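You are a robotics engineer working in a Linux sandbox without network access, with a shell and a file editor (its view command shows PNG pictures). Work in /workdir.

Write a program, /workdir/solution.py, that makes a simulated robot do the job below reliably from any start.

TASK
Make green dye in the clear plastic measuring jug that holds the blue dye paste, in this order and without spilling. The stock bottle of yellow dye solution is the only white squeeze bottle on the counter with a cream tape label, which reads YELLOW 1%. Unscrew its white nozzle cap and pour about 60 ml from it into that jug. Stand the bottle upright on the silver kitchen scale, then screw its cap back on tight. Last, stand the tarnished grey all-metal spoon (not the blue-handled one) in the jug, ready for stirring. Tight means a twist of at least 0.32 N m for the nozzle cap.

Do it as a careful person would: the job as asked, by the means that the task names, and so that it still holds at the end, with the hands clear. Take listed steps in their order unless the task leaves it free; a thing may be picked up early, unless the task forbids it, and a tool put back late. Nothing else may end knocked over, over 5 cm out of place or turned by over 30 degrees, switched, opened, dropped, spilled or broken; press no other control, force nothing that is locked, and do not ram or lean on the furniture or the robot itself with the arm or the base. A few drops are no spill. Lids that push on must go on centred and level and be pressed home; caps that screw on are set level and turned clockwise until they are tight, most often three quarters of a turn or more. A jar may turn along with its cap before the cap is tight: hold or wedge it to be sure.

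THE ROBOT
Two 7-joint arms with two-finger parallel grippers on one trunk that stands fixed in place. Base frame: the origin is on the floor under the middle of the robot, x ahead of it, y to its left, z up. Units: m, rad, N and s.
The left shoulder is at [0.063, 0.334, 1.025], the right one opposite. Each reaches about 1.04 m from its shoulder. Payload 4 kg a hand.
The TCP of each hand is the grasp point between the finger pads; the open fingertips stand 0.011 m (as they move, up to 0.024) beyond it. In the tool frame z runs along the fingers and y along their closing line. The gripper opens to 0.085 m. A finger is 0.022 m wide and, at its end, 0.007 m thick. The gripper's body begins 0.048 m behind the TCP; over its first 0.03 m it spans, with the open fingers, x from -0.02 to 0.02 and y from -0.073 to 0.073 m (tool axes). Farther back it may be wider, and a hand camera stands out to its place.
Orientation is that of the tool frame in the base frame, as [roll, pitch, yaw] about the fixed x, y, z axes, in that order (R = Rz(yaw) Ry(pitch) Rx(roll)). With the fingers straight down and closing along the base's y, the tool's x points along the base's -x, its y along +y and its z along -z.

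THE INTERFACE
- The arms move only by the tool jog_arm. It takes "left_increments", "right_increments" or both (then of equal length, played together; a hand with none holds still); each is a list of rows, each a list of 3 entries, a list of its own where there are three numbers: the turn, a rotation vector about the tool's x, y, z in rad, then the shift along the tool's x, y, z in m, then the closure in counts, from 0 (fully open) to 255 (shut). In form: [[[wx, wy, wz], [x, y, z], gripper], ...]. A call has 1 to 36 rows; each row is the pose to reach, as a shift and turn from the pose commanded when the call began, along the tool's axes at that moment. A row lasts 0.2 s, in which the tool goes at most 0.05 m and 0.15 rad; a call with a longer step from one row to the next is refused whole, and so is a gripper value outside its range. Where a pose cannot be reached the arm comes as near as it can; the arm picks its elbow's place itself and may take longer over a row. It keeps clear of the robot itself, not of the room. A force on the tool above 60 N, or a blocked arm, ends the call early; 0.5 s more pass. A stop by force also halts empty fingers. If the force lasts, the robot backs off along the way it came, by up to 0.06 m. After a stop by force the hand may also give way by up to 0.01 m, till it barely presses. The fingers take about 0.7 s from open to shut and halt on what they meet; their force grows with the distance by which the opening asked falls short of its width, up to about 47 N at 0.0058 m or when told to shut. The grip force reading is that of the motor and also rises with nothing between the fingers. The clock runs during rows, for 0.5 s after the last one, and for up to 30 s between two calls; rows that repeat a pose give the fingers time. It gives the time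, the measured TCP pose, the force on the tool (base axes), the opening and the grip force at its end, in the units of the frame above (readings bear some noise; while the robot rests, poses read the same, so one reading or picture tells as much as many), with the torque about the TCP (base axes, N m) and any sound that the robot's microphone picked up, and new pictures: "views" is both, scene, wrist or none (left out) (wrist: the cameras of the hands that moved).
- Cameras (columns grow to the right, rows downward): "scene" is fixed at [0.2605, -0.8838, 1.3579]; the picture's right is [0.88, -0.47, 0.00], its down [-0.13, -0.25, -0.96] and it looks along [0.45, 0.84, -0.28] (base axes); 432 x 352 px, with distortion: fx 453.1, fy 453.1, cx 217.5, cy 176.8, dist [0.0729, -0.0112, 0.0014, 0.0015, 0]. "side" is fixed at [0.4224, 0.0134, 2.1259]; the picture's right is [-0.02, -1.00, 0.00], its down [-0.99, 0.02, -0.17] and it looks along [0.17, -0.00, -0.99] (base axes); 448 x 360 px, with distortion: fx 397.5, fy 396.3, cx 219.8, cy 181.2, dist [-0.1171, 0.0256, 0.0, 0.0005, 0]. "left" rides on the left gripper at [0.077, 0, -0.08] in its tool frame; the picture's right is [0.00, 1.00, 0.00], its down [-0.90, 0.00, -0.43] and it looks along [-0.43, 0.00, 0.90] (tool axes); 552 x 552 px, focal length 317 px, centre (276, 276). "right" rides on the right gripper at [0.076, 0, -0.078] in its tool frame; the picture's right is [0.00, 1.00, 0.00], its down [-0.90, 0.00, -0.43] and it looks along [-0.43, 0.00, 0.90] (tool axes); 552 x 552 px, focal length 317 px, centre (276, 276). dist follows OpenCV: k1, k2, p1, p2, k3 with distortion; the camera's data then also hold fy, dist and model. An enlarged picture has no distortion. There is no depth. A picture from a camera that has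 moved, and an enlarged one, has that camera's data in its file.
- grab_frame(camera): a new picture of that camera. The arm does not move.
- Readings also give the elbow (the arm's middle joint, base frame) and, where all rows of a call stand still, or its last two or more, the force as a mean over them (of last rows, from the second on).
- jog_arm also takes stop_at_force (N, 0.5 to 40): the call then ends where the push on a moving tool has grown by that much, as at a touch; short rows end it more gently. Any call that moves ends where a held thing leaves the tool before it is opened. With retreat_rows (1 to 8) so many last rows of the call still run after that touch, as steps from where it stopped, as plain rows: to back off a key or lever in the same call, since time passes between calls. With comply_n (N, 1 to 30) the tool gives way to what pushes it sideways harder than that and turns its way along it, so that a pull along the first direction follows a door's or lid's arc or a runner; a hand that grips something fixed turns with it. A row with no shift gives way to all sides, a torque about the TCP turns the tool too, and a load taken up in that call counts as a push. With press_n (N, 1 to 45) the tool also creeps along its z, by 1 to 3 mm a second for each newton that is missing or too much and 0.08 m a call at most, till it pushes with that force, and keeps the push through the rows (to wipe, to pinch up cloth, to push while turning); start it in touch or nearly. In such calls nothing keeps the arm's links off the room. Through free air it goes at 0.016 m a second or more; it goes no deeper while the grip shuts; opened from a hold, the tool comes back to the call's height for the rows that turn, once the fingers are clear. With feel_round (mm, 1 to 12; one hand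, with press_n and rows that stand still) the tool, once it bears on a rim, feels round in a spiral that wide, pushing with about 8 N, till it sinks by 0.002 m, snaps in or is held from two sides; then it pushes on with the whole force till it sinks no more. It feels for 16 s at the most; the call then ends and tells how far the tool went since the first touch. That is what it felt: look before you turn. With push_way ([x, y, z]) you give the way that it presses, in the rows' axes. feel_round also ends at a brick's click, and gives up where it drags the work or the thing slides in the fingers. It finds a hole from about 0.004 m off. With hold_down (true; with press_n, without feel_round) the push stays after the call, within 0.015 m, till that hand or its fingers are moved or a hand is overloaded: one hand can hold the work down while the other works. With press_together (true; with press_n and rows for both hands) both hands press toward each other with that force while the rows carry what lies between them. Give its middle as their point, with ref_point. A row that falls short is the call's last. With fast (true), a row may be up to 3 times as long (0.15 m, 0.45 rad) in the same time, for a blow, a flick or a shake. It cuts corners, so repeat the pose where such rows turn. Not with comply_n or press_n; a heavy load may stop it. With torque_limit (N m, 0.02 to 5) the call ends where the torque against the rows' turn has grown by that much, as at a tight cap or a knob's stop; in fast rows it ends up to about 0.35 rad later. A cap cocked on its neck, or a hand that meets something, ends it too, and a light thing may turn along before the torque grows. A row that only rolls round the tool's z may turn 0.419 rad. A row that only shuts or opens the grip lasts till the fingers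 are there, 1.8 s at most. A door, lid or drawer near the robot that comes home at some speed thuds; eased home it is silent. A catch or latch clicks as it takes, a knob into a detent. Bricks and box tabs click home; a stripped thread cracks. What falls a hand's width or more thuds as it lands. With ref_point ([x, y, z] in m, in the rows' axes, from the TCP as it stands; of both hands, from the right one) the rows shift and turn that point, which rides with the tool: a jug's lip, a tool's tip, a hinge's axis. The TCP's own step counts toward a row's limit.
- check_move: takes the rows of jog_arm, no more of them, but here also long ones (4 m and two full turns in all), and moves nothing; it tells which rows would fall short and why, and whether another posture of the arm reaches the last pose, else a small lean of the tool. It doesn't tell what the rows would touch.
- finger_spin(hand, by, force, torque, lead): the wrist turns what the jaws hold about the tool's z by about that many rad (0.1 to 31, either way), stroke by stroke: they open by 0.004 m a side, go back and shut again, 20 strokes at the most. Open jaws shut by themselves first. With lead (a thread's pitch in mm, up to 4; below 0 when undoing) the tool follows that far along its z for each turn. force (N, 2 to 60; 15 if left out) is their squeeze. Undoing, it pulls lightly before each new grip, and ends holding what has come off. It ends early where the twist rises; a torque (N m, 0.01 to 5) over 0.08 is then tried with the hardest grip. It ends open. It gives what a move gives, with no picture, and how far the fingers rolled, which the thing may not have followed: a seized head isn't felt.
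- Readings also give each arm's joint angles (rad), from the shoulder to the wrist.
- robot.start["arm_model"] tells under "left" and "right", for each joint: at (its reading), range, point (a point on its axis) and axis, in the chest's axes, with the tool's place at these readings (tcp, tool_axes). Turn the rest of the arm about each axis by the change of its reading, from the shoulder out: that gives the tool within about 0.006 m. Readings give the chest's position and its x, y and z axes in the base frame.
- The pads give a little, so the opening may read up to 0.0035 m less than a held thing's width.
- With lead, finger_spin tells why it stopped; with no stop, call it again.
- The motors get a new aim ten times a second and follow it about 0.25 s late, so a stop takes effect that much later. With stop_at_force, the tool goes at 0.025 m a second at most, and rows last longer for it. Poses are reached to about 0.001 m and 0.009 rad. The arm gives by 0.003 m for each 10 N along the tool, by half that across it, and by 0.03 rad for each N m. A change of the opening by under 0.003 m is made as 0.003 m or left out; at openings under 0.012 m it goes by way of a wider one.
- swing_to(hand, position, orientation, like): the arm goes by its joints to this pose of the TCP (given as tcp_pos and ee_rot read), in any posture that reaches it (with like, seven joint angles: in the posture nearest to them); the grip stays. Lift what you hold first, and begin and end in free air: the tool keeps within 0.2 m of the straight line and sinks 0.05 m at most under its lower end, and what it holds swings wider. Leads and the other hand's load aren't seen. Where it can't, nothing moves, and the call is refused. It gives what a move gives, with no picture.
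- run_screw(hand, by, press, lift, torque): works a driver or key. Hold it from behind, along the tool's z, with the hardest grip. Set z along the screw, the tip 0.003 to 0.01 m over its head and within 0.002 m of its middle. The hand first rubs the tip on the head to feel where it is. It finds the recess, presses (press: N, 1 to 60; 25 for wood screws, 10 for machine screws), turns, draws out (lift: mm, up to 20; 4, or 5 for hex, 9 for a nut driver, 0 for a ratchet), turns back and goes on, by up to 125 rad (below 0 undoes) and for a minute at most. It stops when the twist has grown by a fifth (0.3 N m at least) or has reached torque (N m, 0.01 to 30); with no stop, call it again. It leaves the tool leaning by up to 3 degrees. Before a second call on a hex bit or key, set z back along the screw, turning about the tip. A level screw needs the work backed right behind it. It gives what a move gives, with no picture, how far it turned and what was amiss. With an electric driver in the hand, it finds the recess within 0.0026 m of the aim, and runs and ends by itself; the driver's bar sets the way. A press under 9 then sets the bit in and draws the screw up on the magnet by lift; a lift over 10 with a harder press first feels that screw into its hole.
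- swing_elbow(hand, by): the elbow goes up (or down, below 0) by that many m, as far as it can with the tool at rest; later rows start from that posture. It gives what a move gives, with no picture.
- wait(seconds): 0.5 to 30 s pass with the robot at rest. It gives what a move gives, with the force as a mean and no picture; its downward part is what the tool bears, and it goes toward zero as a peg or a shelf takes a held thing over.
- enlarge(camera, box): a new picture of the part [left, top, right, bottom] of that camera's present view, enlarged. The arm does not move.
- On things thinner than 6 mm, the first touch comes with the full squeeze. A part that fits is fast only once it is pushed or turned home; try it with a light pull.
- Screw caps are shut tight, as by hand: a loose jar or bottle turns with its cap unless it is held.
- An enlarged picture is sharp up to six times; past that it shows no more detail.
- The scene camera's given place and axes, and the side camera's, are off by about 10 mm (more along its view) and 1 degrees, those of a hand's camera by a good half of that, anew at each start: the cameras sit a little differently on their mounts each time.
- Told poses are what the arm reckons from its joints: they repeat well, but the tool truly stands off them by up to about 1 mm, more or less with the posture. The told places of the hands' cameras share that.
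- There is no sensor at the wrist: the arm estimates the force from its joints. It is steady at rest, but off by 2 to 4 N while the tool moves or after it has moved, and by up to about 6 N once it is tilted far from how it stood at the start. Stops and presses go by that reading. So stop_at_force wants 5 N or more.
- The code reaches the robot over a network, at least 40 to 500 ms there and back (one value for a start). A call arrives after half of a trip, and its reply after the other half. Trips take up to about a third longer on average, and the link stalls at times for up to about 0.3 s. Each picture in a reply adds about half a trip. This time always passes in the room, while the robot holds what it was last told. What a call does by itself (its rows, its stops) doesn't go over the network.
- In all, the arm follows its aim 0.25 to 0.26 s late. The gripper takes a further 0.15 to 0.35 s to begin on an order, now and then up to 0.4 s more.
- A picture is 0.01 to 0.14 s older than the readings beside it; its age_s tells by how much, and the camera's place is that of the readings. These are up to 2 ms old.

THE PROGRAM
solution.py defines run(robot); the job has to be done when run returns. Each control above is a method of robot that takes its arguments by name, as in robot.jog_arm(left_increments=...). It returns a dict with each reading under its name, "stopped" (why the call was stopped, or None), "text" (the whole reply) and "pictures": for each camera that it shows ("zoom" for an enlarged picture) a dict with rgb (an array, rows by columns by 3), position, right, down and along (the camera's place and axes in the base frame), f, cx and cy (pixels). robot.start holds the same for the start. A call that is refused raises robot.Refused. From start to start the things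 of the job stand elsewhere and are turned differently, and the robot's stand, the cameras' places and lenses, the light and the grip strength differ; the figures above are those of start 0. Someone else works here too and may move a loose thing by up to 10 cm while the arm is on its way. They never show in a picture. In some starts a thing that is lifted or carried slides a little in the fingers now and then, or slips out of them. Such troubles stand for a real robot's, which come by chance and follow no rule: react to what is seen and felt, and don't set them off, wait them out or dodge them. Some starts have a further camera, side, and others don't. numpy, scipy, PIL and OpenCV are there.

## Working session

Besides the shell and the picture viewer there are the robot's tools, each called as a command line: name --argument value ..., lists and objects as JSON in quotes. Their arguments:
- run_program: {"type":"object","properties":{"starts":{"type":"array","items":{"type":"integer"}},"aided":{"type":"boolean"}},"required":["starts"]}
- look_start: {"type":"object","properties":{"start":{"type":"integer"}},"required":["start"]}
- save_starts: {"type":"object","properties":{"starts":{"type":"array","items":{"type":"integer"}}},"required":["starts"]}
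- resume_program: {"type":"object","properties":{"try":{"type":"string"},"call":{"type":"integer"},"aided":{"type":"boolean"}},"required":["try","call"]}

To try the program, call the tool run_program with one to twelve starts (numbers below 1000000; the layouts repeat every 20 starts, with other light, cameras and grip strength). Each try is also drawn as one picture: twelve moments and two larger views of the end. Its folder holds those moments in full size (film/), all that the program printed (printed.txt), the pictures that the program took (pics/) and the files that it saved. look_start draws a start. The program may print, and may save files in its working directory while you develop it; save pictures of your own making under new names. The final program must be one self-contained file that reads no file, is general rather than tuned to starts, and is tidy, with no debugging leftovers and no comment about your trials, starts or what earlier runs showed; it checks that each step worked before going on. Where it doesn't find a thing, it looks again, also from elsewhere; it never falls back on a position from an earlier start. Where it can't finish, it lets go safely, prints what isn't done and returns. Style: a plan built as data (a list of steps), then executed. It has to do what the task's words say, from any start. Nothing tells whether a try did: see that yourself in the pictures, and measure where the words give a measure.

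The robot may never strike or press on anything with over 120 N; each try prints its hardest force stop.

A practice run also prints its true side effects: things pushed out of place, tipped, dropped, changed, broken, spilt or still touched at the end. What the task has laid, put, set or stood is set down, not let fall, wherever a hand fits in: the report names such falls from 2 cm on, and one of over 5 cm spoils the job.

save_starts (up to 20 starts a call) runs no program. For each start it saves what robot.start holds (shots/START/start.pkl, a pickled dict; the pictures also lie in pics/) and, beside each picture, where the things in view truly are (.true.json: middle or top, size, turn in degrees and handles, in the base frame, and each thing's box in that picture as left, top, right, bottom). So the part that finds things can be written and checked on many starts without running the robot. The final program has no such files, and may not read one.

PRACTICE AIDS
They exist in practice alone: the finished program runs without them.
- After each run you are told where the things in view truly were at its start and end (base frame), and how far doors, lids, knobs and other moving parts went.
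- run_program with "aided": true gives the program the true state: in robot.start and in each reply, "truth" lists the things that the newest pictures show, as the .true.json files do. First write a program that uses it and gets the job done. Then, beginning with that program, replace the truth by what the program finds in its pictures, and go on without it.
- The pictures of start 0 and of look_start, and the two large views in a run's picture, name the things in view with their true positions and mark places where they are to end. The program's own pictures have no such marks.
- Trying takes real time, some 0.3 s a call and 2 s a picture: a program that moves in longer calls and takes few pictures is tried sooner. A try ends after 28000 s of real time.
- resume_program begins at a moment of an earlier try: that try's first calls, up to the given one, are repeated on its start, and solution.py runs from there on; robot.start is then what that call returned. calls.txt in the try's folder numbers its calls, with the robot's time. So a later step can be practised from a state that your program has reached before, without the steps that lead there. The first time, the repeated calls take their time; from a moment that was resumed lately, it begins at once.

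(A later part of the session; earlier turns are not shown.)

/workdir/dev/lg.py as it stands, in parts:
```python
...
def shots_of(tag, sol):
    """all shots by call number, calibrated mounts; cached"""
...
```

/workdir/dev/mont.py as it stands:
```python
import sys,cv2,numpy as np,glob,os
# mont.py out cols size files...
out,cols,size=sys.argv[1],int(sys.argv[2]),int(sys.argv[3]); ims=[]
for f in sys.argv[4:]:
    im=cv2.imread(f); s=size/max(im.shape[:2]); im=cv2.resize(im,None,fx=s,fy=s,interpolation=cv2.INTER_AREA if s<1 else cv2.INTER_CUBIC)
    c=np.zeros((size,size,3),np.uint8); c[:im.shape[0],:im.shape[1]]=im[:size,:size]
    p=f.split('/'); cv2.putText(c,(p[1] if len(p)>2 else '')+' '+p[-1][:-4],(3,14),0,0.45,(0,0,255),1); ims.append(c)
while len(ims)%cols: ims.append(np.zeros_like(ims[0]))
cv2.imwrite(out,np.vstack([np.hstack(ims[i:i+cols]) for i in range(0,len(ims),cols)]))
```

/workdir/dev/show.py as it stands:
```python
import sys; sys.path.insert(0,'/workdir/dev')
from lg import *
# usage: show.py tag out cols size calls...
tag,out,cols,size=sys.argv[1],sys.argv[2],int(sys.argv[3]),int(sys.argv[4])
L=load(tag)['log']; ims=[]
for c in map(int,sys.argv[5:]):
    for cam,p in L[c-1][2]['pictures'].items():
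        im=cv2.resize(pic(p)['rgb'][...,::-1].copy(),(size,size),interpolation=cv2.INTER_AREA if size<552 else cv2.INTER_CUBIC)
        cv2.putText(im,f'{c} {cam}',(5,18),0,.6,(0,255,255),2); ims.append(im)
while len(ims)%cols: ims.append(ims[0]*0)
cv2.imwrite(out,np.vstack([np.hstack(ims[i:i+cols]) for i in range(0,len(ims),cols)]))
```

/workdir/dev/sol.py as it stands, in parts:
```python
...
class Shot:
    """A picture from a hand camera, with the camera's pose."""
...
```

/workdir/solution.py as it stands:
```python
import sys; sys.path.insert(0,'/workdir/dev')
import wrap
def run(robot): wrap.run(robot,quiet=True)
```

run_program --starts '[1,2,3,4]' --aided true

```text
start 1: the program ran to its end; ended at 415 s after 228 calls; force stops 0; side effects: stock yellow is still touched; stock yellow/cap is still touched; picture: runs/015_start1/film.png
truly, at the start (base frame, m): dye stock bottle middle [0.77, -0.11, 0.981], turned -79.0 degrees; plastic measuring jug middle [0.665, 0.039, 0.956], turned -149.0 degrees; kitchen scale pan top [0.748, -0.3, 0.918], turned -90.0 degrees; tarnished spoon middle [0.66, 0.428, 0.904], turned -90.0 degrees; mixing jug top [0.65, 0.03, 0.904], turned -149.0 degrees
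truly, at the end (base frame, m): dye stock bottle middle [0.736, -0.302, 0.999], turned -160.0 degrees; plastic measuring jug middle [0.665, 0.039, 0.956], turned -149.0 degrees; kitchen scale pan top [0.748, -0.3, 0.918], turned -90.0 degrees; tarnished spoon middle [0.66, 0.428, 0.904], turned -90.0 degrees; mixing jug top [0.65, 0.03, 0.904], turned -149.0 degrees; nozzle cap middle [0.736, -0.302, 1.086], turned -56.0 degrees; kitchen scale middle [0.73, -0.3, 0.909], turned -90.0 degrees; kitchen scale tare button middle [0.644, -0.355, 0.919], slid to -0.0 (shut 0.0, open 0.002); nozzle cap middle [0.94, -0.275, 0.917], turned -90.0 degrees; narrow powder spatula middle [0.84, -0.071, 0.904], turned -87.0 degrees; paper towel middle [0.857, -0.09, 0.9], its own corners [[0.769, -0.007, 0.9], [0.797, -0.195, 0.9], [0.945, -0.173, 0.9], [0.917, 0.015, 0.9]], 100% lying open; wide powder spatula middle [0.868, -0.077, 0.904], turned -85.0 degrees; dial middle [0.915, -0.59, 0.948], turned to 0.0 degrees (shut 0.0, open 355.0); kitchen timer middle [0.915, -0.59, 0.917], turned -80.0 degrees; funnel middle [1.07, -0.2, 0.944], turned -90.0 degrees; half-teaspoon measure middle [0.811, 0.037, 0.902], turned 40.0 degrees
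truly, parts that move: kitchen scale tare button slides from 0 (shut) to 2 (open) mm: -0 at the start, -0 to -0 on the way, -0 at the end; dial turns from 0 (shut) to 355 (open) degrees: 0 at the start, 0 to 0 on the way, 0 at the end; spoon ring turns from -40 (shut) to 40 (open) degrees: -0 at the start, -0.5 to -0 on the way, -0.5 at the end; eighth-teaspoon measure turns from -70 (shut) to 70 (open) degrees: -0 at the start, -0 to -0 on the way, 0 at the end
== stopped: the cap does not come tight

start 2: the program ran to its end; ended at 337 s after 198 calls; force stops 0; side effects: stock yellow is still touched; stock yellow/cap is still touched; picture: runs/015_start2/film.png
truly, at the start (base frame, m): dye stock bottle middle [0.761, -0.251, 0.981], turned 115.0 degrees; plastic measuring jug middle [0.665, -0.061, 0.956], turned -149.0 degrees; kitchen scale pan top [0.748, -0.4, 0.918], turned -90.0 degrees; tarnished spoon middle [0.659, 0.404, 0.904], turned 89.0 degrees; mixing jug top [0.65, -0.07, 0.904], turned -149.0 degrees; blue-handled spoon middle [0.662, 0.155, 0.906], turned 73.0 degrees; ringed tablespoon measure middle [0.698, -0.006, 0.905], turned 166.0 degrees
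truly, at the end (base frame, m): dye stock bottle middle [0.734, -0.402, 0.999], turned 71.0 degrees; plastic measuring jug middle [0.665, -0.061, 0.956], turned -149.0 degrees; kitchen scale pan top [0.748, -0.4, 0.918], turned -90.0 degrees; tarnished spoon middle [0.659, 0.404, 0.904], turned 89.0 degrees; mixing jug top [0.65, -0.07, 0.904], turned -149.0 degrees; nozzle cap middle [0.734, -0.402, 1.086], turned 174.0 degrees; kitchen scale middle [0.73, -0.4, 0.909], turned -90.0 degrees; kitchen scale tare button middle [0.644, -0.455, 0.919], slid to -0.0 (shut 0.0, open 0.002); nozzle cap middle [0.94, -0.375, 0.917], turned -90.0 degrees; narrow powder spatula middle [0.841, -0.17, 0.904], turned -87.0 degrees; paper towel middle [0.857, -0.19, 0.9], its own corners [[0.769, -0.106, 0.9], [0.796, -0.294, 0.9], [0.945, -0.273, 0.9], [0.918, -0.085, 0.9]], 100% lying open; wide powder spatula middle [0.868, -0.176, 0.904], turned -85.0 degrees; dial middle [0.915, -0.69, 0.948], turned to 0.0 degrees (shut 0.0, open 355.0); kitchen timer middle [0.915, -0.69, 0.917], turned -80.0 degrees; funnel middle [1.07, -0.3, 0.944], turned -90.0 degrees; half-teaspoon measure middle [0.811, -0.063, 0.902], turned 40.0 degrees
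truly, parts that move: kitchen scale tare button slides from 0 (shut) to 2 (open) mm: -0 at the start, -0 to -0 on the way, -0 at the end; dial turns from 0 (shut) to 355 (open) degrees: 0 at the start, 0 to 0 on the way, 0 at the end; eighth-teaspoon measure turns from -70 (shut) to 70 (open) degrees: -0 at the start, -0 to -0 on the way, -0 at the end; spoon ring turns from -40 (shut) to 40 (open) degrees: -0 at the start, -0 to -0 on the way, -0 at the end
== stopped: the cap does not come tight

start 3: the program ran to its end; ended at 345 s after 165 calls; force stops 0; side effects: none; picture: runs/015_start3/film.png
truly, at the start (base frame, m): dye stock bottle middle [0.592, -0.205, 0.981], turned 165.0 degrees; plastic measuring jug middle [0.565, -0.011, 0.956], turned -149.0 degrees; kitchen scale pan top [0.648, -0.35, 0.918], turned -90.0 degrees; tarnished spoon middle [0.56, 0.378, 0.904], turned -90.0 degrees; mixing jug top [0.55, -0.02, 0.904], turned -149.0 degrees; nozzle cap middle [0.592, -0.205, 1.068], turned 165.0 degrees; blue-handled spoon middle [0.562, 0.205, 0.906], turned 73.0 degrees; ringed tablespoon measure middle [0.598, 0.044, 0.905], turned 166.0 degrees; teaspoon measure middle [0.632, 0.065, 0.902], turned 97.0 degrees; kitchen scale tare button middle [0.544, -0.405, 0.919], slid to -0.0 (shut 0.0, open 0.002)
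truly, at the end (base frame, m): dye stock bottle middle [0.639, -0.348, 0.999], turned 134.0 degrees; plastic measuring jug middle [0.565, -0.011, 0.956], turned -149.0 degrees; kitchen scale pan top [0.648, -0.35, 0.918], turned -90.0 degrees; tarnished spoon middle [0.568, -0.032, 0.979], turned 150.0 degrees; mixing jug top [0.55, -0.02, 0.904], turned -149.0 degrees; ringed tablespoon measure middle [0.598, 0.044, 0.905], turned 166.0 degrees; nozzle cap middle [0.639, -0.348, 1.086], turned -118.0 degrees; spoon ring middle [0.653, 0.042, 0.912], turned to -0.0 degrees (shut -40.0, open 40.0); teaspoon measure middle [0.632, 0.065, 0.902], turned 97.0 degrees; blue-handled spoon middle [0.562, 0.205, 0.906], turned 73.0 degrees; eighth-teaspoon measure middle [0.703, 0.06, 0.903], turned to -0.0 degrees (shut -70.0, open 70.0); half-teaspoon measure middle [0.711, -0.013, 0.902], turned 40.0 degrees; kitchen scale tare button middle [0.544, -0.405, 0.919], slid to -0.0 (shut 0.0, open 0.002); narrow powder spatula middle [0.741, -0.12, 0.904], turned -87.0 degrees; kitchen scale middle [0.63, -0.35, 0.909], turned -90.0 degrees; paper towel middle [0.757, -0.14, 0.9], its own corners [[0.669, -0.056, 0.9], [0.696, -0.244, 0.9], [0.845, -0.223, 0.9], [0.818, -0.035, 0.9]], 100% lying open
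truly, parts that move: kitchen scale tare button slides from 0 (shut) to 2 (open) mm: -0 at the start, -0 to -0 on the way, -0 at the end; dial turns from 0 (shut) to 355 (open) degrees: 0 at the start, 0 to 0 on the way, 0 at the end; spoon ring turns from -40 (shut) to 40 (open) degrees: -0 at the start, -0 to -0 on the way, -0 at the end; eighth-teaspoon measure turns from -70 (shut) to 70 (open) degrees: -0 at the start, -0 to -0 on the way, -0 at the end
== done, with about 62 ml poured

start 4: the program ran to its end; ended at 375 s after 167 calls; force stops 0; side effects: none; picture: runs/015_start4/film.png
truly, at the start (base frame, m): dye stock bottle middle [0.59, -0.154, 0.981], turned 150.0 degrees; plastic measuring jug middle [0.565, -0.011, 0.956], turned -149.0 degrees; kitchen scale pan top [0.648, -0.35, 0.918], turned -90.0 degrees; tarnished spoon middle [0.526, 0.515, 0.904], turned -94.0 degrees; mixing jug top [0.55, -0.02, 0.904], turned -149.0 degrees; blue-handled spoon middle [0.562, 0.205, 0.906], turned 73.0 degrees; ringed tablespoon measure middle [0.598, 0.044, 0.905], turned 166.0 degrees; nozzle cap middle [0.59, -0.154, 1.068], turned 150.0 degrees; teaspoon measure middle [0.632, 0.065, 0.902], turned 97.0 degrees; kitchen scale tare button middle [0.544, -0.405, 0.919], slid to -0.0 (shut 0.0, open 0.002)
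truly, at the end (base frame, m): dye stock bottle middle [0.638, -0.347, 0.999], turned 94.0 degrees; plastic measuring jug middle [0.565, -0.011, 0.956], turned -149.0 degrees; kitchen scale pan top [0.648, -0.35, 0.918], turned -90.0 degrees; tarnished spoon middle [0.568, -0.032, 0.979], turned 150.0 degrees; mixing jug top [0.55, -0.02, 0.904], turned -149.0 degrees; ringed tablespoon measure middle [0.598, 0.044, 0.905], turned 166.0 degrees; nozzle cap middle [0.638, -0.347, 1.086], turned -137.0 degrees; spoon ring middle [0.653, 0.042, 0.912], turned to -0.0 degrees (shut -40.0, open 40.0); teaspoon measure middle [0.632, 0.065, 0.902], turned 97.0 degrees; blue-handled spoon middle [0.562, 0.205, 0.906], turned 73.0 degrees; eighth-teaspoon measure middle [0.703, 0.06, 0.903], turned to -0.0 degrees (shut -70.0, open 70.0); half-teaspoon measure middle [0.711, -0.013, 0.902], turned 40.0 degrees; kitchen scale tare button middle [0.544, -0.405, 0.919], slid to -0.0 (shut 0.0, open 0.002); narrow powder spatula middle [0.741, -0.12, 0.904], turned -87.0 degrees; kitchen scale middle [0.63, -0.35, 0.909], turned -90.0 degrees; paper towel middle [0.757, -0.14, 0.9], its own corners [[0.669, -0.056, 0.9], [0.696, -0.245, 0.9], [0.845, -0.223, 0.9], [0.818, -0.035, 0.9]], 100% lying open
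truly, parts that move: kitchen scale tare button slides from 0 (shut) to 2 (open) mm: -0 at the start, -0 to -0 on the way, -0 at the end; dial turns from 0 (shut) to 355 (open) degrees: 0 at the start, 0 to 0 on the way, 0 at the end; spoon ring turns from -40 (shut) to 40 (open) degrees: -0 at the start, -0 to -0 on the way, -0 at the end; eighth-teaspoon measure turns from -70 (shut) to 70 (open) degrees: -0 at the start, -0 to -0 on the way, -0 at the end
== done, with about 63 ml poured
```

```bash
cd /workdir; for d in runs/015*; do echo $d $(stat -c %y $d/solution.py | cut -c12-19) $(stat -c %y $d/lines.txt | cut -c12-19); done
```

```text
runs/015_start1 00:50:26 01:10:56
runs/015_start2 00:50:35 01:07:32
runs/015_start3 00:50:27 01:06:12
runs/015_start4 00:50:37 01:06:45
```

```bash
cd /workdir; for s in 1 2; do echo "--- $s"; grep -v "held bottle" runs/015_start$s/lines.txt | cut -c1-150; done
```

```text
--- 1
  0     0 == find the bottle, jug, scale and spoon
 20    55  10 views, 478 features, mounts [array([-5.6, -1.9,  3.3]), array([-4.2, -1.9, -3.2])]
 20    55  stock bottle at [ 0.7708 -0.1087] 0
 20    55  jug at [0.6502 0.0308] -150
 20    55  scale at [ 0.7482 -0.2979] 0
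 20    55  grey spoon at [0.6592 0.4292] -90
 20    55 == take hold of the stock bottle
 20    55  approach 12.5 merit 0.024
 24    82  stock bottle near [ 0.7716 -0.1097] 0.85
 26    83  stock bottle near [ 0.7709 -0.1099] 0.87
 29    87 == unscrew its cap
 32    96  cap from above [0.5 0.9 0. ] 0.67
 61   148  pull lifts the left hand by 3.9
 68   159  pull lifts the left hand by 0.1
 70   162  held cap [ 0.5  0.3 -2.2] [0.1 0.5 0. ] 0.95
 70   162 == pour 60 ml into the jug
 74   173  jug near [0.6498 0.0302] 0.64
 77   176  level [(0.0293, 0.022), (0.0768, 0.051)] noise 0.0013
 80   181  jug near [0.6502 0.0305] 0.58
 83   191  tilt 102.40 reached 101.97
 86   201  level [(0.0253, 0.029)] noise 0.0013
 86   201  full 51.4 now 43.8 poured 7.5 lag 13.00
 89   206  jug near [0.6501 0.0305] 0.58
 92   218  tilt 113.00 reached 113.03
 96   229  level [(0.026, 0.023)] noise 0.0013
 96   229  full 51.4 now 45.3 poured 6.1 lag 24.21
 99   234  jug near [0.6499 0.0305] 0.57
102   248  tilt 124.21 reached 123.99
106   260  level [] noise 0.0013
108   262  level [] noise 0.0012
110   265  level [] noise 0.0011
110   265 == the level after the pour cannot be seen; the dose goes by the tilt alone
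110   265 == stand the bottle on the scale
112   267  scale near [ 0.7484 -0.2992] 0.85
112   267  approach -40.0 merit 0.030
114   273  scale near [ 0.7484 -0.2994] 0.70
122   281  stands [ 0.7405 -0.2993  0.9175] lean 0.4 0.74
122   281 == screw its cap on tight
128   289  held cap [ 0.1  0.1 -0.1] [-0.2 -0.7 -0. ] 0.91
128   289  neck [0.1 0.2 0. ] 0.98
130   294  miss [ 0.4  0.5 -0. ] held up [ 0.1 -0.5  0. ] [ 1.4  0.5 -0.5]
132   296  cap gap 4.8 0.91
132   296  held up [-0.6 -0.2 -0.1] [ 1.9  2.5 -1.4]
133   298  stroke 0 twist -0.20 slack -0.03 force [ 6.3  0.7 -0.4] None
134   298  cap gap 4.2 0.90
139   310  stroke 1 twist -0.04 slack -0.12 force [ 5.1  2.2 -0.2] None
140   310  cap gap 3.4 1.21
145   320  stroke 2 twist -0.17 slack -0.06 force [6.5 1.9 0.3] None
146   320  cap gap 2.4 1.18
151   332  stroke 3 twist 0.23 slack -0.23 force [ 5.1  1.3 -1.5] None
152   332  cap gap 1.4 1.31
157   346  right stopped: stopped in row 25 (right hand): the torque grew by the amount asked; the commanded pose is now the measured one
157   346  stroke 4 twist -0.15 slack -0.01 force [ 4.1  1.4 -0.6] stopped in row 25 (right hand): the torque grew by the amount asked; the commanded 
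158   346  cap gap 0.4 1.13
163   353  right stopped: stopped in row 3 (right hand): the torque grew by the amount asked; the commanded pose is now the measured one
163   353  stroke 5 twist -0.41 slack 0.07 force [ 1.2  3.6 -2. ] stopped in row 3 (right hand): the torque grew by the amount asked; the commanded po
164   353  cap gap 0.4 0.71
169   359  right stopped: stopped in row 3 (right hand): the torque grew by the amount asked; the commanded pose is now the measured one
169   359  stroke 6 twist 0.22 slack 0.04 force [1.2 1.1 1. ] stopped in row 3 (right hand): the torque grew by the amount asked; the commanded pose i
170   359  cap gap 0.2 0.65
175   365  right stopped: stopped in row 3 (right hand): the torque grew by the amount asked; the commanded pose is now the measured one
175   365  stroke 7 twist -0.15 slack -0.00 force [ 0.5  2.6 -1.1] stopped in row 3 (right hand): the torque grew by the amount asked; the commanded p
176   365  cap gap 0.4 0.80
181   371  right stopped: stopped in row 3 (right hand): the torque grew by the amount asked; the commanded pose is now the measured one
181   371  stroke 8 twist 0.35 slack -0.03 force [1.8 0.6 1.6] stopped in row 3 (right hand): the torque grew by the amount asked; the commanded pose 
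182   371  cap gap 0.6 0.75
187   377  right stopped: stopped in row 3 (right hand): the torque grew by the amount asked; the commanded pose is now the measured one
187   377  stroke 9 twist 0.22 slack 0.05 force [1.1 1.9 1.7] stopped in row 3 (right hand): the torque grew by the amount asked; the commanded pose i
188   377  cap gap 0.4 0.77
193   382  right stopped: stopped in row 3 (right hand): the torque grew by the amount asked; the commanded pose is now the measured one
193   382  stroke 10 twist -0.01 slack 0.04 force [1.8 2.6 0.6] stopped in row 3 (right hand): the torque grew by the amount asked; the commanded pose
194   382  cap gap 0.6 0.73
199   388  right stopped: stopped in row 3 (right hand): the torque grew by the amount asked; the commanded pose is now the measured one
199   388  stroke 11 twist 0.23 slack -0.07 force [-0.3  2.7 -3.3] stopped in row 3 (right hand): the torque grew by the amount asked; the commanded p
200   388  cap gap 0.4 0.76
205   394  right stopped: stopped in row 3 (right hand): the torque grew by the amount asked; the commanded pose is now the measured one
205   394  stroke 12 twist 0.11 slack 0.03 force [ 2.2  3.2 -1.5] stopped in row 3 (right hand): the torque grew by the amount asked; the commanded po
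206   394  cap gap 0.4 0.64
211   400  right stopped: stopped in row 3 (right hand): the torque grew by the amount asked; the commanded pose is now the measured one
211   400  stroke 13 twist 0.13 slack 0.01 force [ 1.4  0.5 -0.3] stopped in row 3 (right hand): the torque grew by the amount asked; the commanded po
212   400  cap gap -0.2 0.64
217   406  right stopped: stopped in row 3 (right hand): the torque grew by the amount asked; the commanded pose is now the measured one
217   406  stroke 14 twist 0.22 slack -0.12 force [-1.   3.4 -0.1] stopped in row 3 (right hand): the torque grew by the amount asked; the commanded p
218   406  cap gap 0.4 0.58
223   411  right stopped: stopped in row 3 (right hand): the torque grew by the amount asked; the commanded pose is now the measured one
223   411  stroke 15 twist 0.03 slack -0.09 force [ 1.1  3.2 -2.2] stopped in row 3 (right hand): the torque grew by the amount asked; the commanded p
224   411  cap gap 0.4 0.53
228   415 == stopped: the cap does not come tight
228   415 == not done: screw its cap on tight; let go of the bottle; peek; pick up the grey spoon; stand the spoon in the jug; take the hands clear
--- 2
  0     0 == find the bottle, jug, scale and spoon
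 20    56  10 views, 623 features, mounts [array([-0.5, -1.8, -5.9]), array([-0.9,  3.9,  0.2])]
 20    56  stock bottle at [ 0.7611 -0.2515] 0
 20    56  jug at [ 0.6504 -0.0703] -150
 20    56  scale at [ 0.7471 -0.3993] 0
 20    56  grey spoon at [0.6599 0.4041] 89
 20    56 == take hold of the stock bottle
 20    56  approach -7.5 merit 0.029
 24    82  stock bottle near [ 0.7624 -0.2507] 0.65
 26    83  stock bottle near [ 0.7626 -0.2504] 0.81
 29    87 == unscrew its cap
 32    96  cap from above [-0.4  0.5  0. ] 0.64
 56   144  pull lifts the left hand by 4.4
 63   157  pull lifts the left hand by 0.0
 65   160  held cap [-0.3  0.1  0.6] [ 0.6  1.9 -0. ] 0.94
 65   160 == pour 60 ml into the jug
 69   171  jug near [ 0.6503 -0.0709] 0.66
 72   174  level [(0.0853, 0.08)] noise 0.0007
 75   178  jug near [ 0.6503 -0.0707] 0.67
 77   187  tilt 86.09 reached 85.82
 80   196  level [(0.0563, 0.048), (0.0713, 0.053)] noise 0.0007
 80   196  full 157.0 now 102.3 poured 54.7 lag 2.63
 80   196 == stand the bottle on the scale
 82   198  scale near [ 0.7483 -0.4002] 0.84
 82   198  approach -40.0 merit 0.030
 84   203  scale near [ 0.7483 -0.4005] 0.71
 92   212  stands [ 0.74   -0.4012  0.9167] lean 0.4 0.81
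 92   212 == screw its cap on tight
 98   219  held cap [-0.3 -0.  -0.3] [-0.1 -0.1  0. ] 0.91
 98   219  neck [-0.8  0.5 -0. ] 0.85
100   223  miss [ 0.3 -0.  -0. ] held up [-0.7  0.   1.9] [0.7 0.1 4. ]
102   225  cap gap 4.8 1.02
102   225  held up [-0.2  0.3  1.8] [-0.5  0.3  3.7]
103   227  stroke 0 twist 0.09 slack 0.17 force [ 0.6 -0.9  3.4] None
104   227  cap gap 4.4 1.36
109   238  stroke 1 twist 0.04 slack 0.13 force [ 1.5 -1.  -0.2] None
110   238  cap gap 3.6 1.18
115   248  stroke 2 twist 0.05 slack 0.12 force [-0.6 -0.9 -0.5] None
116   248  cap gap 2.8 1.21
121   258  stroke 3 twist 0.07 slack 0.13 force [0.4 0.5 0.7] None
122   258  cap gap 1.8 1.14
127   269  stroke 4 twist 0.41 slack 0.14 force [-0.3 -0.4 -0.5] None
128   269  cap gap 1.4 1.19
133   277  right stopped: stopped in row 3 (right hand): the torque grew by the amount asked; the commanded pose is now the measured one
133   277  stroke 5 twist 0.31 slack 0.04 force [-0.1 -0.9  1.1] stopped in row 3 (right hand): the torque grew by the amount asked; the commanded pos
134   277  cap gap 0.0 0.70
139   282  right stopped: stopped in row 3 (right hand): the torque grew by the amount asked; the commanded pose is now the measured one
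139   282  stroke 6 twist -0.14 slack 0.03 force [0.5 0.5 0.8] stopped in row 3 (right hand): the torque grew by the amount asked; the commanded pose 
140   282  cap gap 0.2 0.67
145   288  right stopped: stopped in row 3 (right hand): the torque grew by the amount asked; the commanded pose is now the measured one
145   288  stroke 7 twist -0.17 slack 0.05 force [-0.6  0.3  1.3] stopped in row 3 (right hand): the torque grew by the amount asked; the commanded po
146   288  cap gap 0.2 0.54
151   293  right stopped: stopped in row 3 (right hand): the torque grew by the amount asked; the commanded pose is now the measured one
151   293  stroke 8 twist -0.21 slack 0.14 force [-0.7  1.9  1.4] stopped in row 3 (right hand): the torque grew by the amount asked; the commanded po
152   293  cap gap -0.4 0.54
157   299  right stopped: stopped in row 3 (right hand): the torque grew by the amount asked; the commanded pose is now the measured one
157   299  stroke 9 twist 0.17 slack 0.17 force [ 0.2 -0.6  2.4] stopped in row 3 (right hand): the torque grew by the amount asked; the commanded pos
158   299  cap gap 0.4 0.51
163   305  right stopped: stopped in row 3 (right hand): the torque grew by the amount asked; the commanded pose is now the measured one
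163   305  stroke 10 twist -0.17 slack 0.25 force [ 0.6 -0.5  1.1] stopped in row 3 (right hand): the torque grew by the amount asked; the commanded p
164   305  cap gap -0.2 0.60
169   310  right stopped: stopped in row 3 (right hand): the torque grew by the amount asked; the commanded pose is now the measured one
169   310  stroke 11 twist -0.21 slack 0.35 force [-0.2  0.   1.3] stopped in row 3 (right hand): the torque grew by the amount asked; the commanded p
170   310  cap gap 0.0 0.53
175   316  right stopped: stopped in row 3 (right hand): the torque grew by the amount asked; the commanded pose is now the measured one
175   316  stroke 12 twist 0.19 slack 0.17 force [0.1 0.1 1.8] stopped in row 3 (right hand): the torque grew by the amount asked; the commanded pose 
176   316  cap gap 0.0 0.50
181   322  right stopped: stopped in row 3 (right hand): the torque grew by the amount asked; the commanded pose is now the measured one
181   322  stroke 13 twist 0.02 slack 0.17 force [ 0.3 -1.1  1.8] stopped in row 3 (right hand): the torque grew by the amount asked; the commanded po
182   322  cap gap 0.0 0.60
187   327  right stopped: stopped in row 3 (right hand): the torque grew by the amount asked; the commanded pose is now the measured one
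187   327  stroke 14 twist 0.02 slack 0.12 force [0.  1.6 0.8] stopped in row 3 (right hand): the torque grew by the amount asked; the commanded pose 
188   327  cap gap 0.2 0.41
193   332  right stopped: stopped in row 3 (right hand): the torque grew by the amount asked; the commanded pose is now the measured one
193   332  stroke 15 twist -0.04 slack -0.01 force [-0.1  1.3  1.8] stopped in row 3 (right hand): the torque grew by the amount asked; the commanded 
194   332  cap gap 0.4 0.55
198   337 == stopped: the cap does not come tight
198   337 == not done: screw its cap on tight; let go of the bottle; peek; pick up the grey spoon; stand the spoon in the jug; take the hands clear
```

```bash
cd /workdir; for s in 3 4; do echo "--- $s"; cat runs/015_start$s/lines.txt | cut -c1-150; done
```

```text
--- 3
  0     0 == find the bottle, jug, scale and spoon
 20    58  10 views, 938 features, mounts [array([ 4.2, -4. , -8. ]), array([ 2.8, -3.2, 12.3])]
 20    58  stock bottle at [ 0.5916 -0.2045] 0
 20    58  jug at [ 0.5495 -0.0205] -156
 20    58  scale at [ 0.6473 -0.349 ] 0
 20    58  grey spoon at [0.5599 0.377 ] -90
 20    58 == take hold of the stock bottle
 20    58  approach -10.0 merit 0.030
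 24    85  stock bottle near [ 0.5929 -0.2061] 0.77
 26    86  stock bottle near [ 0.5926 -0.2059] 0.92
 29    90  held bottle [-0.3 -1.1 -1.7] [0.1 0.1 0. ] 0.67
 29    90 == unscrew its cap
 32   101  cap from above [-1.1  2.   0. ] 0.75
 56   151  pull lifts the left hand by 3.0
 63   164  pull lifts the left hand by 0.0
 65   166  held cap [-0.   1.  -0.7] [ 0.2  1.  -0. ] 0.92
 65   166 == pour 60 ml into the jug
 69   176  jug near [ 0.5486 -0.0194] 0.72
 72   179  held bottle [-0.2 -0.6 -1.9] [ 0.3 -0.3 -0. ] 0.71
 72   179  level [(0.086, 0.05)] noise 0.0012
 74   184  held bottle [-0.6 -0.6 -0.8] [0.1 0.2 0. ] 0.81
 75   184  jug near [ 0.5484 -0.0195] 0.72
 77   193  tilt 85.95 reached 85.93
 80   201  held bottle [ 0.1 -0.7 -1.7] [ 0.2 -0.2 -0. ] 0.69
 80   201  level [(0.053, 0.053)] noise 0.0011
 80   201  full 158.4 now 96.2 poured 62.2 lag 2.17
 80   201 == stand the bottle on the scale
 82   204  scale near [ 0.6473 -0.349 ] 0.92
 82   204  approach -40.0 merit 0.030
 84   209  scale near [ 0.6473 -0.349 ] 0.75
 85   209  held bottle [-0.2 -0.4 -1.6] [ 0.1 -0.3  0. ] 0.69
 87   212  held bottle [ 0.3 -0.6 -2. ] [ 0.  -0.3  0. ] 0.71
 92   218  stands [ 0.6396 -0.3495  0.9165] lean 0.5 0.75
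 92   218 == screw its cap on tight
 95   221  held bottle [-0.4 -0.4 -1.5] [-0.  -0.6  0. ] 0.75
 98   226  held cap [-0.  -0.2 -0. ] [-0.   0.2  0. ] 0.92
 98   226  neck [-1.3  2.1 -0. ] 0.93
100   230  miss [ 0.3  0.  -0. ] held up [-0.3 -0.1  1.4] [-2.  -1.7  4.6]
102   232  held bottle [-0.5 -0.4 -1.4] [-0.1 -0.5 -0. ] 0.67
102   232  cap gap 5.2 1.01
102   232  held up [-0.2  0.5  1.2] [-1.1 -1.6  3.7]
103   235  stroke 0 twist 0.04 slack 0.02 force [ 1.4 -1.1  2.4] None
104   235  held bottle [-0.3 -0.7 -1.3] [-0.  -0.6 -0. ] 0.79
104   235  cap gap 4.8 1.18
109   246  stroke 1 twist 0.24 slack -0.10 force [ 0.8 -2.3  1.1] None
110   246  held bottle [-0.2 -0.5 -1.5] [-0.1 -0.4 -0. ] 0.78
110   246  cap gap 3.6 1.26
115   257  stroke 2 twist 0.12 slack -0.04 force [ 0.1 -1.9  0.5] None
116   257  held bottle [-0.2 -0.5 -1.5] [-0.  -0.4 -0. ] 0.74
116   257  cap gap 1.6 1.21
121   270  stroke 3 twist 0.02 slack 0.08 force [ 1.5 -2.3  1.2] None
122   270  held bottle [-0.4 -0.5 -1.4] [-0.1 -0.4 -0. ] 0.79
122   270  cap gap 0.8 1.28
127   284  stroke 4 twist 0.54 slack 0.03 force [-1.1 -2.3  3.3] None
128   284  held bottle [-0.4 -0.4 -1.2] [-0.1 -0.5 -0. ] 0.72
128   284  cap gap -0.4 1.24
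129   286 == let go of the bottle
134   300  stock bottle near [ 0.6382 -0.3483] 0.71
135   302 == peek
137   302 == pick up the grey spoon
140   311  grey spoon near [0.5613 0.3772] 0.84
142   313  grey spoon near [0.5611 0.3795] 0.80
146   319  spoon width 0.0167
147   322 == stand the spoon in the jug
149   324  jug near [ 0.5479 -0.0204] 0.67
152   332  jug near [ 0.5481 -0.0197] 0.62
154   332  held spoon [ 2.4  0.5 -0.9] [-4.1  0.  -0.6] 0.65
157   334  held spoon [ 1.  -0.1 -0.4] [-2.2  1.9 -0.6] 0.69
163   342  spoon stands [ 0.52  -0.004  0.903] [-0.54  0.31 -0.78] 0.67
163   342 == take the hands clear
165   345 == done, with about 62 ml poured
--- 4
  0     0 == find the bottle, jug, scale and spoon
 20    66  10 views, 1149 features, mounts [array([ 4.4, -7. , -4.7]), array([-5.5,  2.2,  3.7])]
 20    66  stock bottle at [ 0.5899 -0.1543] 0
 20    66  jug at [ 0.5495 -0.0211] -156
 20    66  scale at [ 0.6474 -0.3484] 0
 22    84  grey spoon at [0.5269 0.5125] -93
 22    84 == take hold of the stock bottle
 22    84  approach 20.0 merit 0.018
 26    99  stock bottle near [ 0.5924 -0.1545] 0.79
 28   101  stock bottle near [ 0.592  -0.1546] 0.76
 31   105  held bottle [-0.8 -1.  -1. ] [0.3 0.3 0. ] 0.75
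 31   105 == unscrew its cap
 34   116  cap from above [-2.4  0.1  0. ] 0.56
 58   168  pull lifts the left hand by 3.7
 65   182  pull lifts the left hand by -0.2
 67   185  held cap [-0.7  0.4 -1.6] [0.3 1.2 0. ] 0.91
 67   185 == pour 60 ml into the jug
 71   195  jug near [ 0.5487 -0.0207] 0.62
 74   199  held bottle [-0.7 -0.7 -0.8] [ 0.3 -0.4 -0. ] 0.69
 74   199  level [(0.086, 0.081)] noise 0.0011
 76   204  held bottle [-0.9 -0.9  0.3] [0.1 0.3 0. ] 0.76
 77   204  jug near [ 0.5484 -0.0206] 0.63
 79   213  tilt 85.95 reached 86.10
 82   222  held bottle [-0.9 -1.1 -0.6] [ 0.2 -0.2 -0. ] 0.67
 82   222  level [(0.0528, 0.052), (0.0718, 0.04)] noise 0.0016
 82   222  full 158.4 now 95.7 poured 62.7 lag 2.30
 82   222 == stand the bottle on the scale
 84   225  scale near [ 0.6473 -0.3493] 0.83
 84   225  approach -40.0 merit 0.030
 86   230  scale near [ 0.6472 -0.3491] 0.68
 87   230  held bottle [-0.1 -0.7 -1. ] [-0. -0. -0.] 0.67
 89   234  held bottle [ 0.3 -0.7 -0.7] [-0.  -0.1 -0. ] 0.68
 94   241  stands [ 0.6391 -0.3489  0.9175] lean 0.3 0.74
 94   241 == screw its cap on tight
 97   244  held bottle [-0.4 -0.8 -0.8] [ 0.2 -0.3  0. ] 0.67
100   249  held cap [-0.3  0.2 -0.2] [-0.  0. -0.] 0.94
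100   249  neck [-1.3  1.9 -0. ] 0.88
102   254  miss [ 0.  -0.2  0. ] held up [-0.1  0.2 -0.2] [-1.1 -1.6  5.2]
104   256  held bottle [-0.3 -0.4 -0.7] [ 0.2 -0.2  0. ] 0.58
104   256  cap gap 5.6 0.84
104   256  held up [ 0.   0.3 -0.2] [ 0.5 -1.8 -1.7]
105   258  stroke 0 twist 0.20 slack 0.01 force [ 2.9 -0.9 -0.9] None
106   258  held bottle [-0.1 -0.7 -0.6] [ 0.2 -0.3  0. ] 0.68
106   258  cap gap 5.0 1.23
111   270  stroke 1 twist -0.07 slack 0.15 force [ 2.8 -4.2 -0.8] None
112   270  held bottle [-0.1 -0.7 -0.8] [ 0.1 -0.2  0. ] 0.68
112   270  cap gap 2.6 1.21
117   282  stroke 2 twist -0.06 slack 0.12 force [ 1.3 -2.8 -0.5] None
118   282  held bottle [ 0.3 -0.7  3.3] [ 0.1 -1.   0. ] 0.71
118   282  cap gap -0.4 1.06
123   295  stroke 3 twist -0.12 slack 0.15 force [ 1.8 -1.9 -1.5] None
124   295  held bottle [-0.  -0.7  2.2] [ 0.2 -0.5  0. ] 0.68
124   295  cap gap -0.2 1.06
129   310  stroke 4 twist 0.66 slack -0.03 force [ 0.5 -2.5 -0.8] None
130   310  held bottle [-0.4 -0.5 -1. ] [ 0.3 -0.3  0. ] 0.69
130   310  cap gap -0.4 1.15
131   312 == let go of the bottle
136   326  stock bottle near [ 0.6381 -0.3486] 0.76
137   328 == peek
139   328 == pick up the grey spoon
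142   339  grey spoon near [0.528 0.515] 0.75
144   340  grey spoon near [0.5278 0.5181] 0.73
148   347  spoon width 0.017
149   350 == stand the spoon in the jug
151   352  jug near [ 0.5484 -0.021 ] 0.56
154   360  jug near [ 0.5479 -0.0211] 0.52
156   360  held spoon [-0.4  0.9 -1.9] [-1.   0.3  0.1] 0.73
159   363  held spoon [-1.4  0.5 -1.1] [-0.8  0.4 -0. ] 0.64
165   371  spoon stands [ 0.52  -0.006  0.903] [-0.53  0.31 -0.79] 0.65
165   371 == take the hands clear
167   375 == done, with about 63 ml poured
```

```bash
cd /workdir; cat > /tmp/o.py <<'E'
import sys; sys.path.insert(0,'/workdir/dev')
from lg import *
import sol
from sol import *
sol.report=lambda t:None
ims=[];D=[]
for tag,cs in (('014_start0',(66,74)),('015_start1',(77,86)),('015_start2',(72,80)),('015_start3',(72,80)),('015_start4',(74,82))):
  L,M,G=shots_of(tag,sol)
  for c in cs:
    h,p=G[c]; s=Shot(p,h,M[h],False)
    im=s.rgb[190:545,190:410]; mid=im[60:330,70:150]; lo,hi=np.percentile(mid.mean(2),[8,99]); lo-=12; hi+=8
    im=np.uint8(np.clip((cv2.GaussianBlur(im,(0,0),1.0)-lo)*255/(hi-lo),0,255))[...,::-1]
    im=cv2.resize(im,None,fx=1.5,fy=1.5); cv2.putText(im,f'{tag[-1]} {c}',(5,20),0,.7,(0,0,255),2); ims.append(im)
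cv2.imwrite('/tmp/a.png',np.vstack([np.hstack(ims[0::2]),np.hstack(ims[1::2])]))
E
python3 /tmp/o.py; python3 dev/show.py 015_start3 /tmp/b.png 2 400 136 137;  python3 dev/show.py 015_start4 /tmp/c.png 2 400 138 139; python3 dev/mont.py /tmp/d.png 2 800 /tmp/b.png /tmp/c.png
```

```text
(no output)
```

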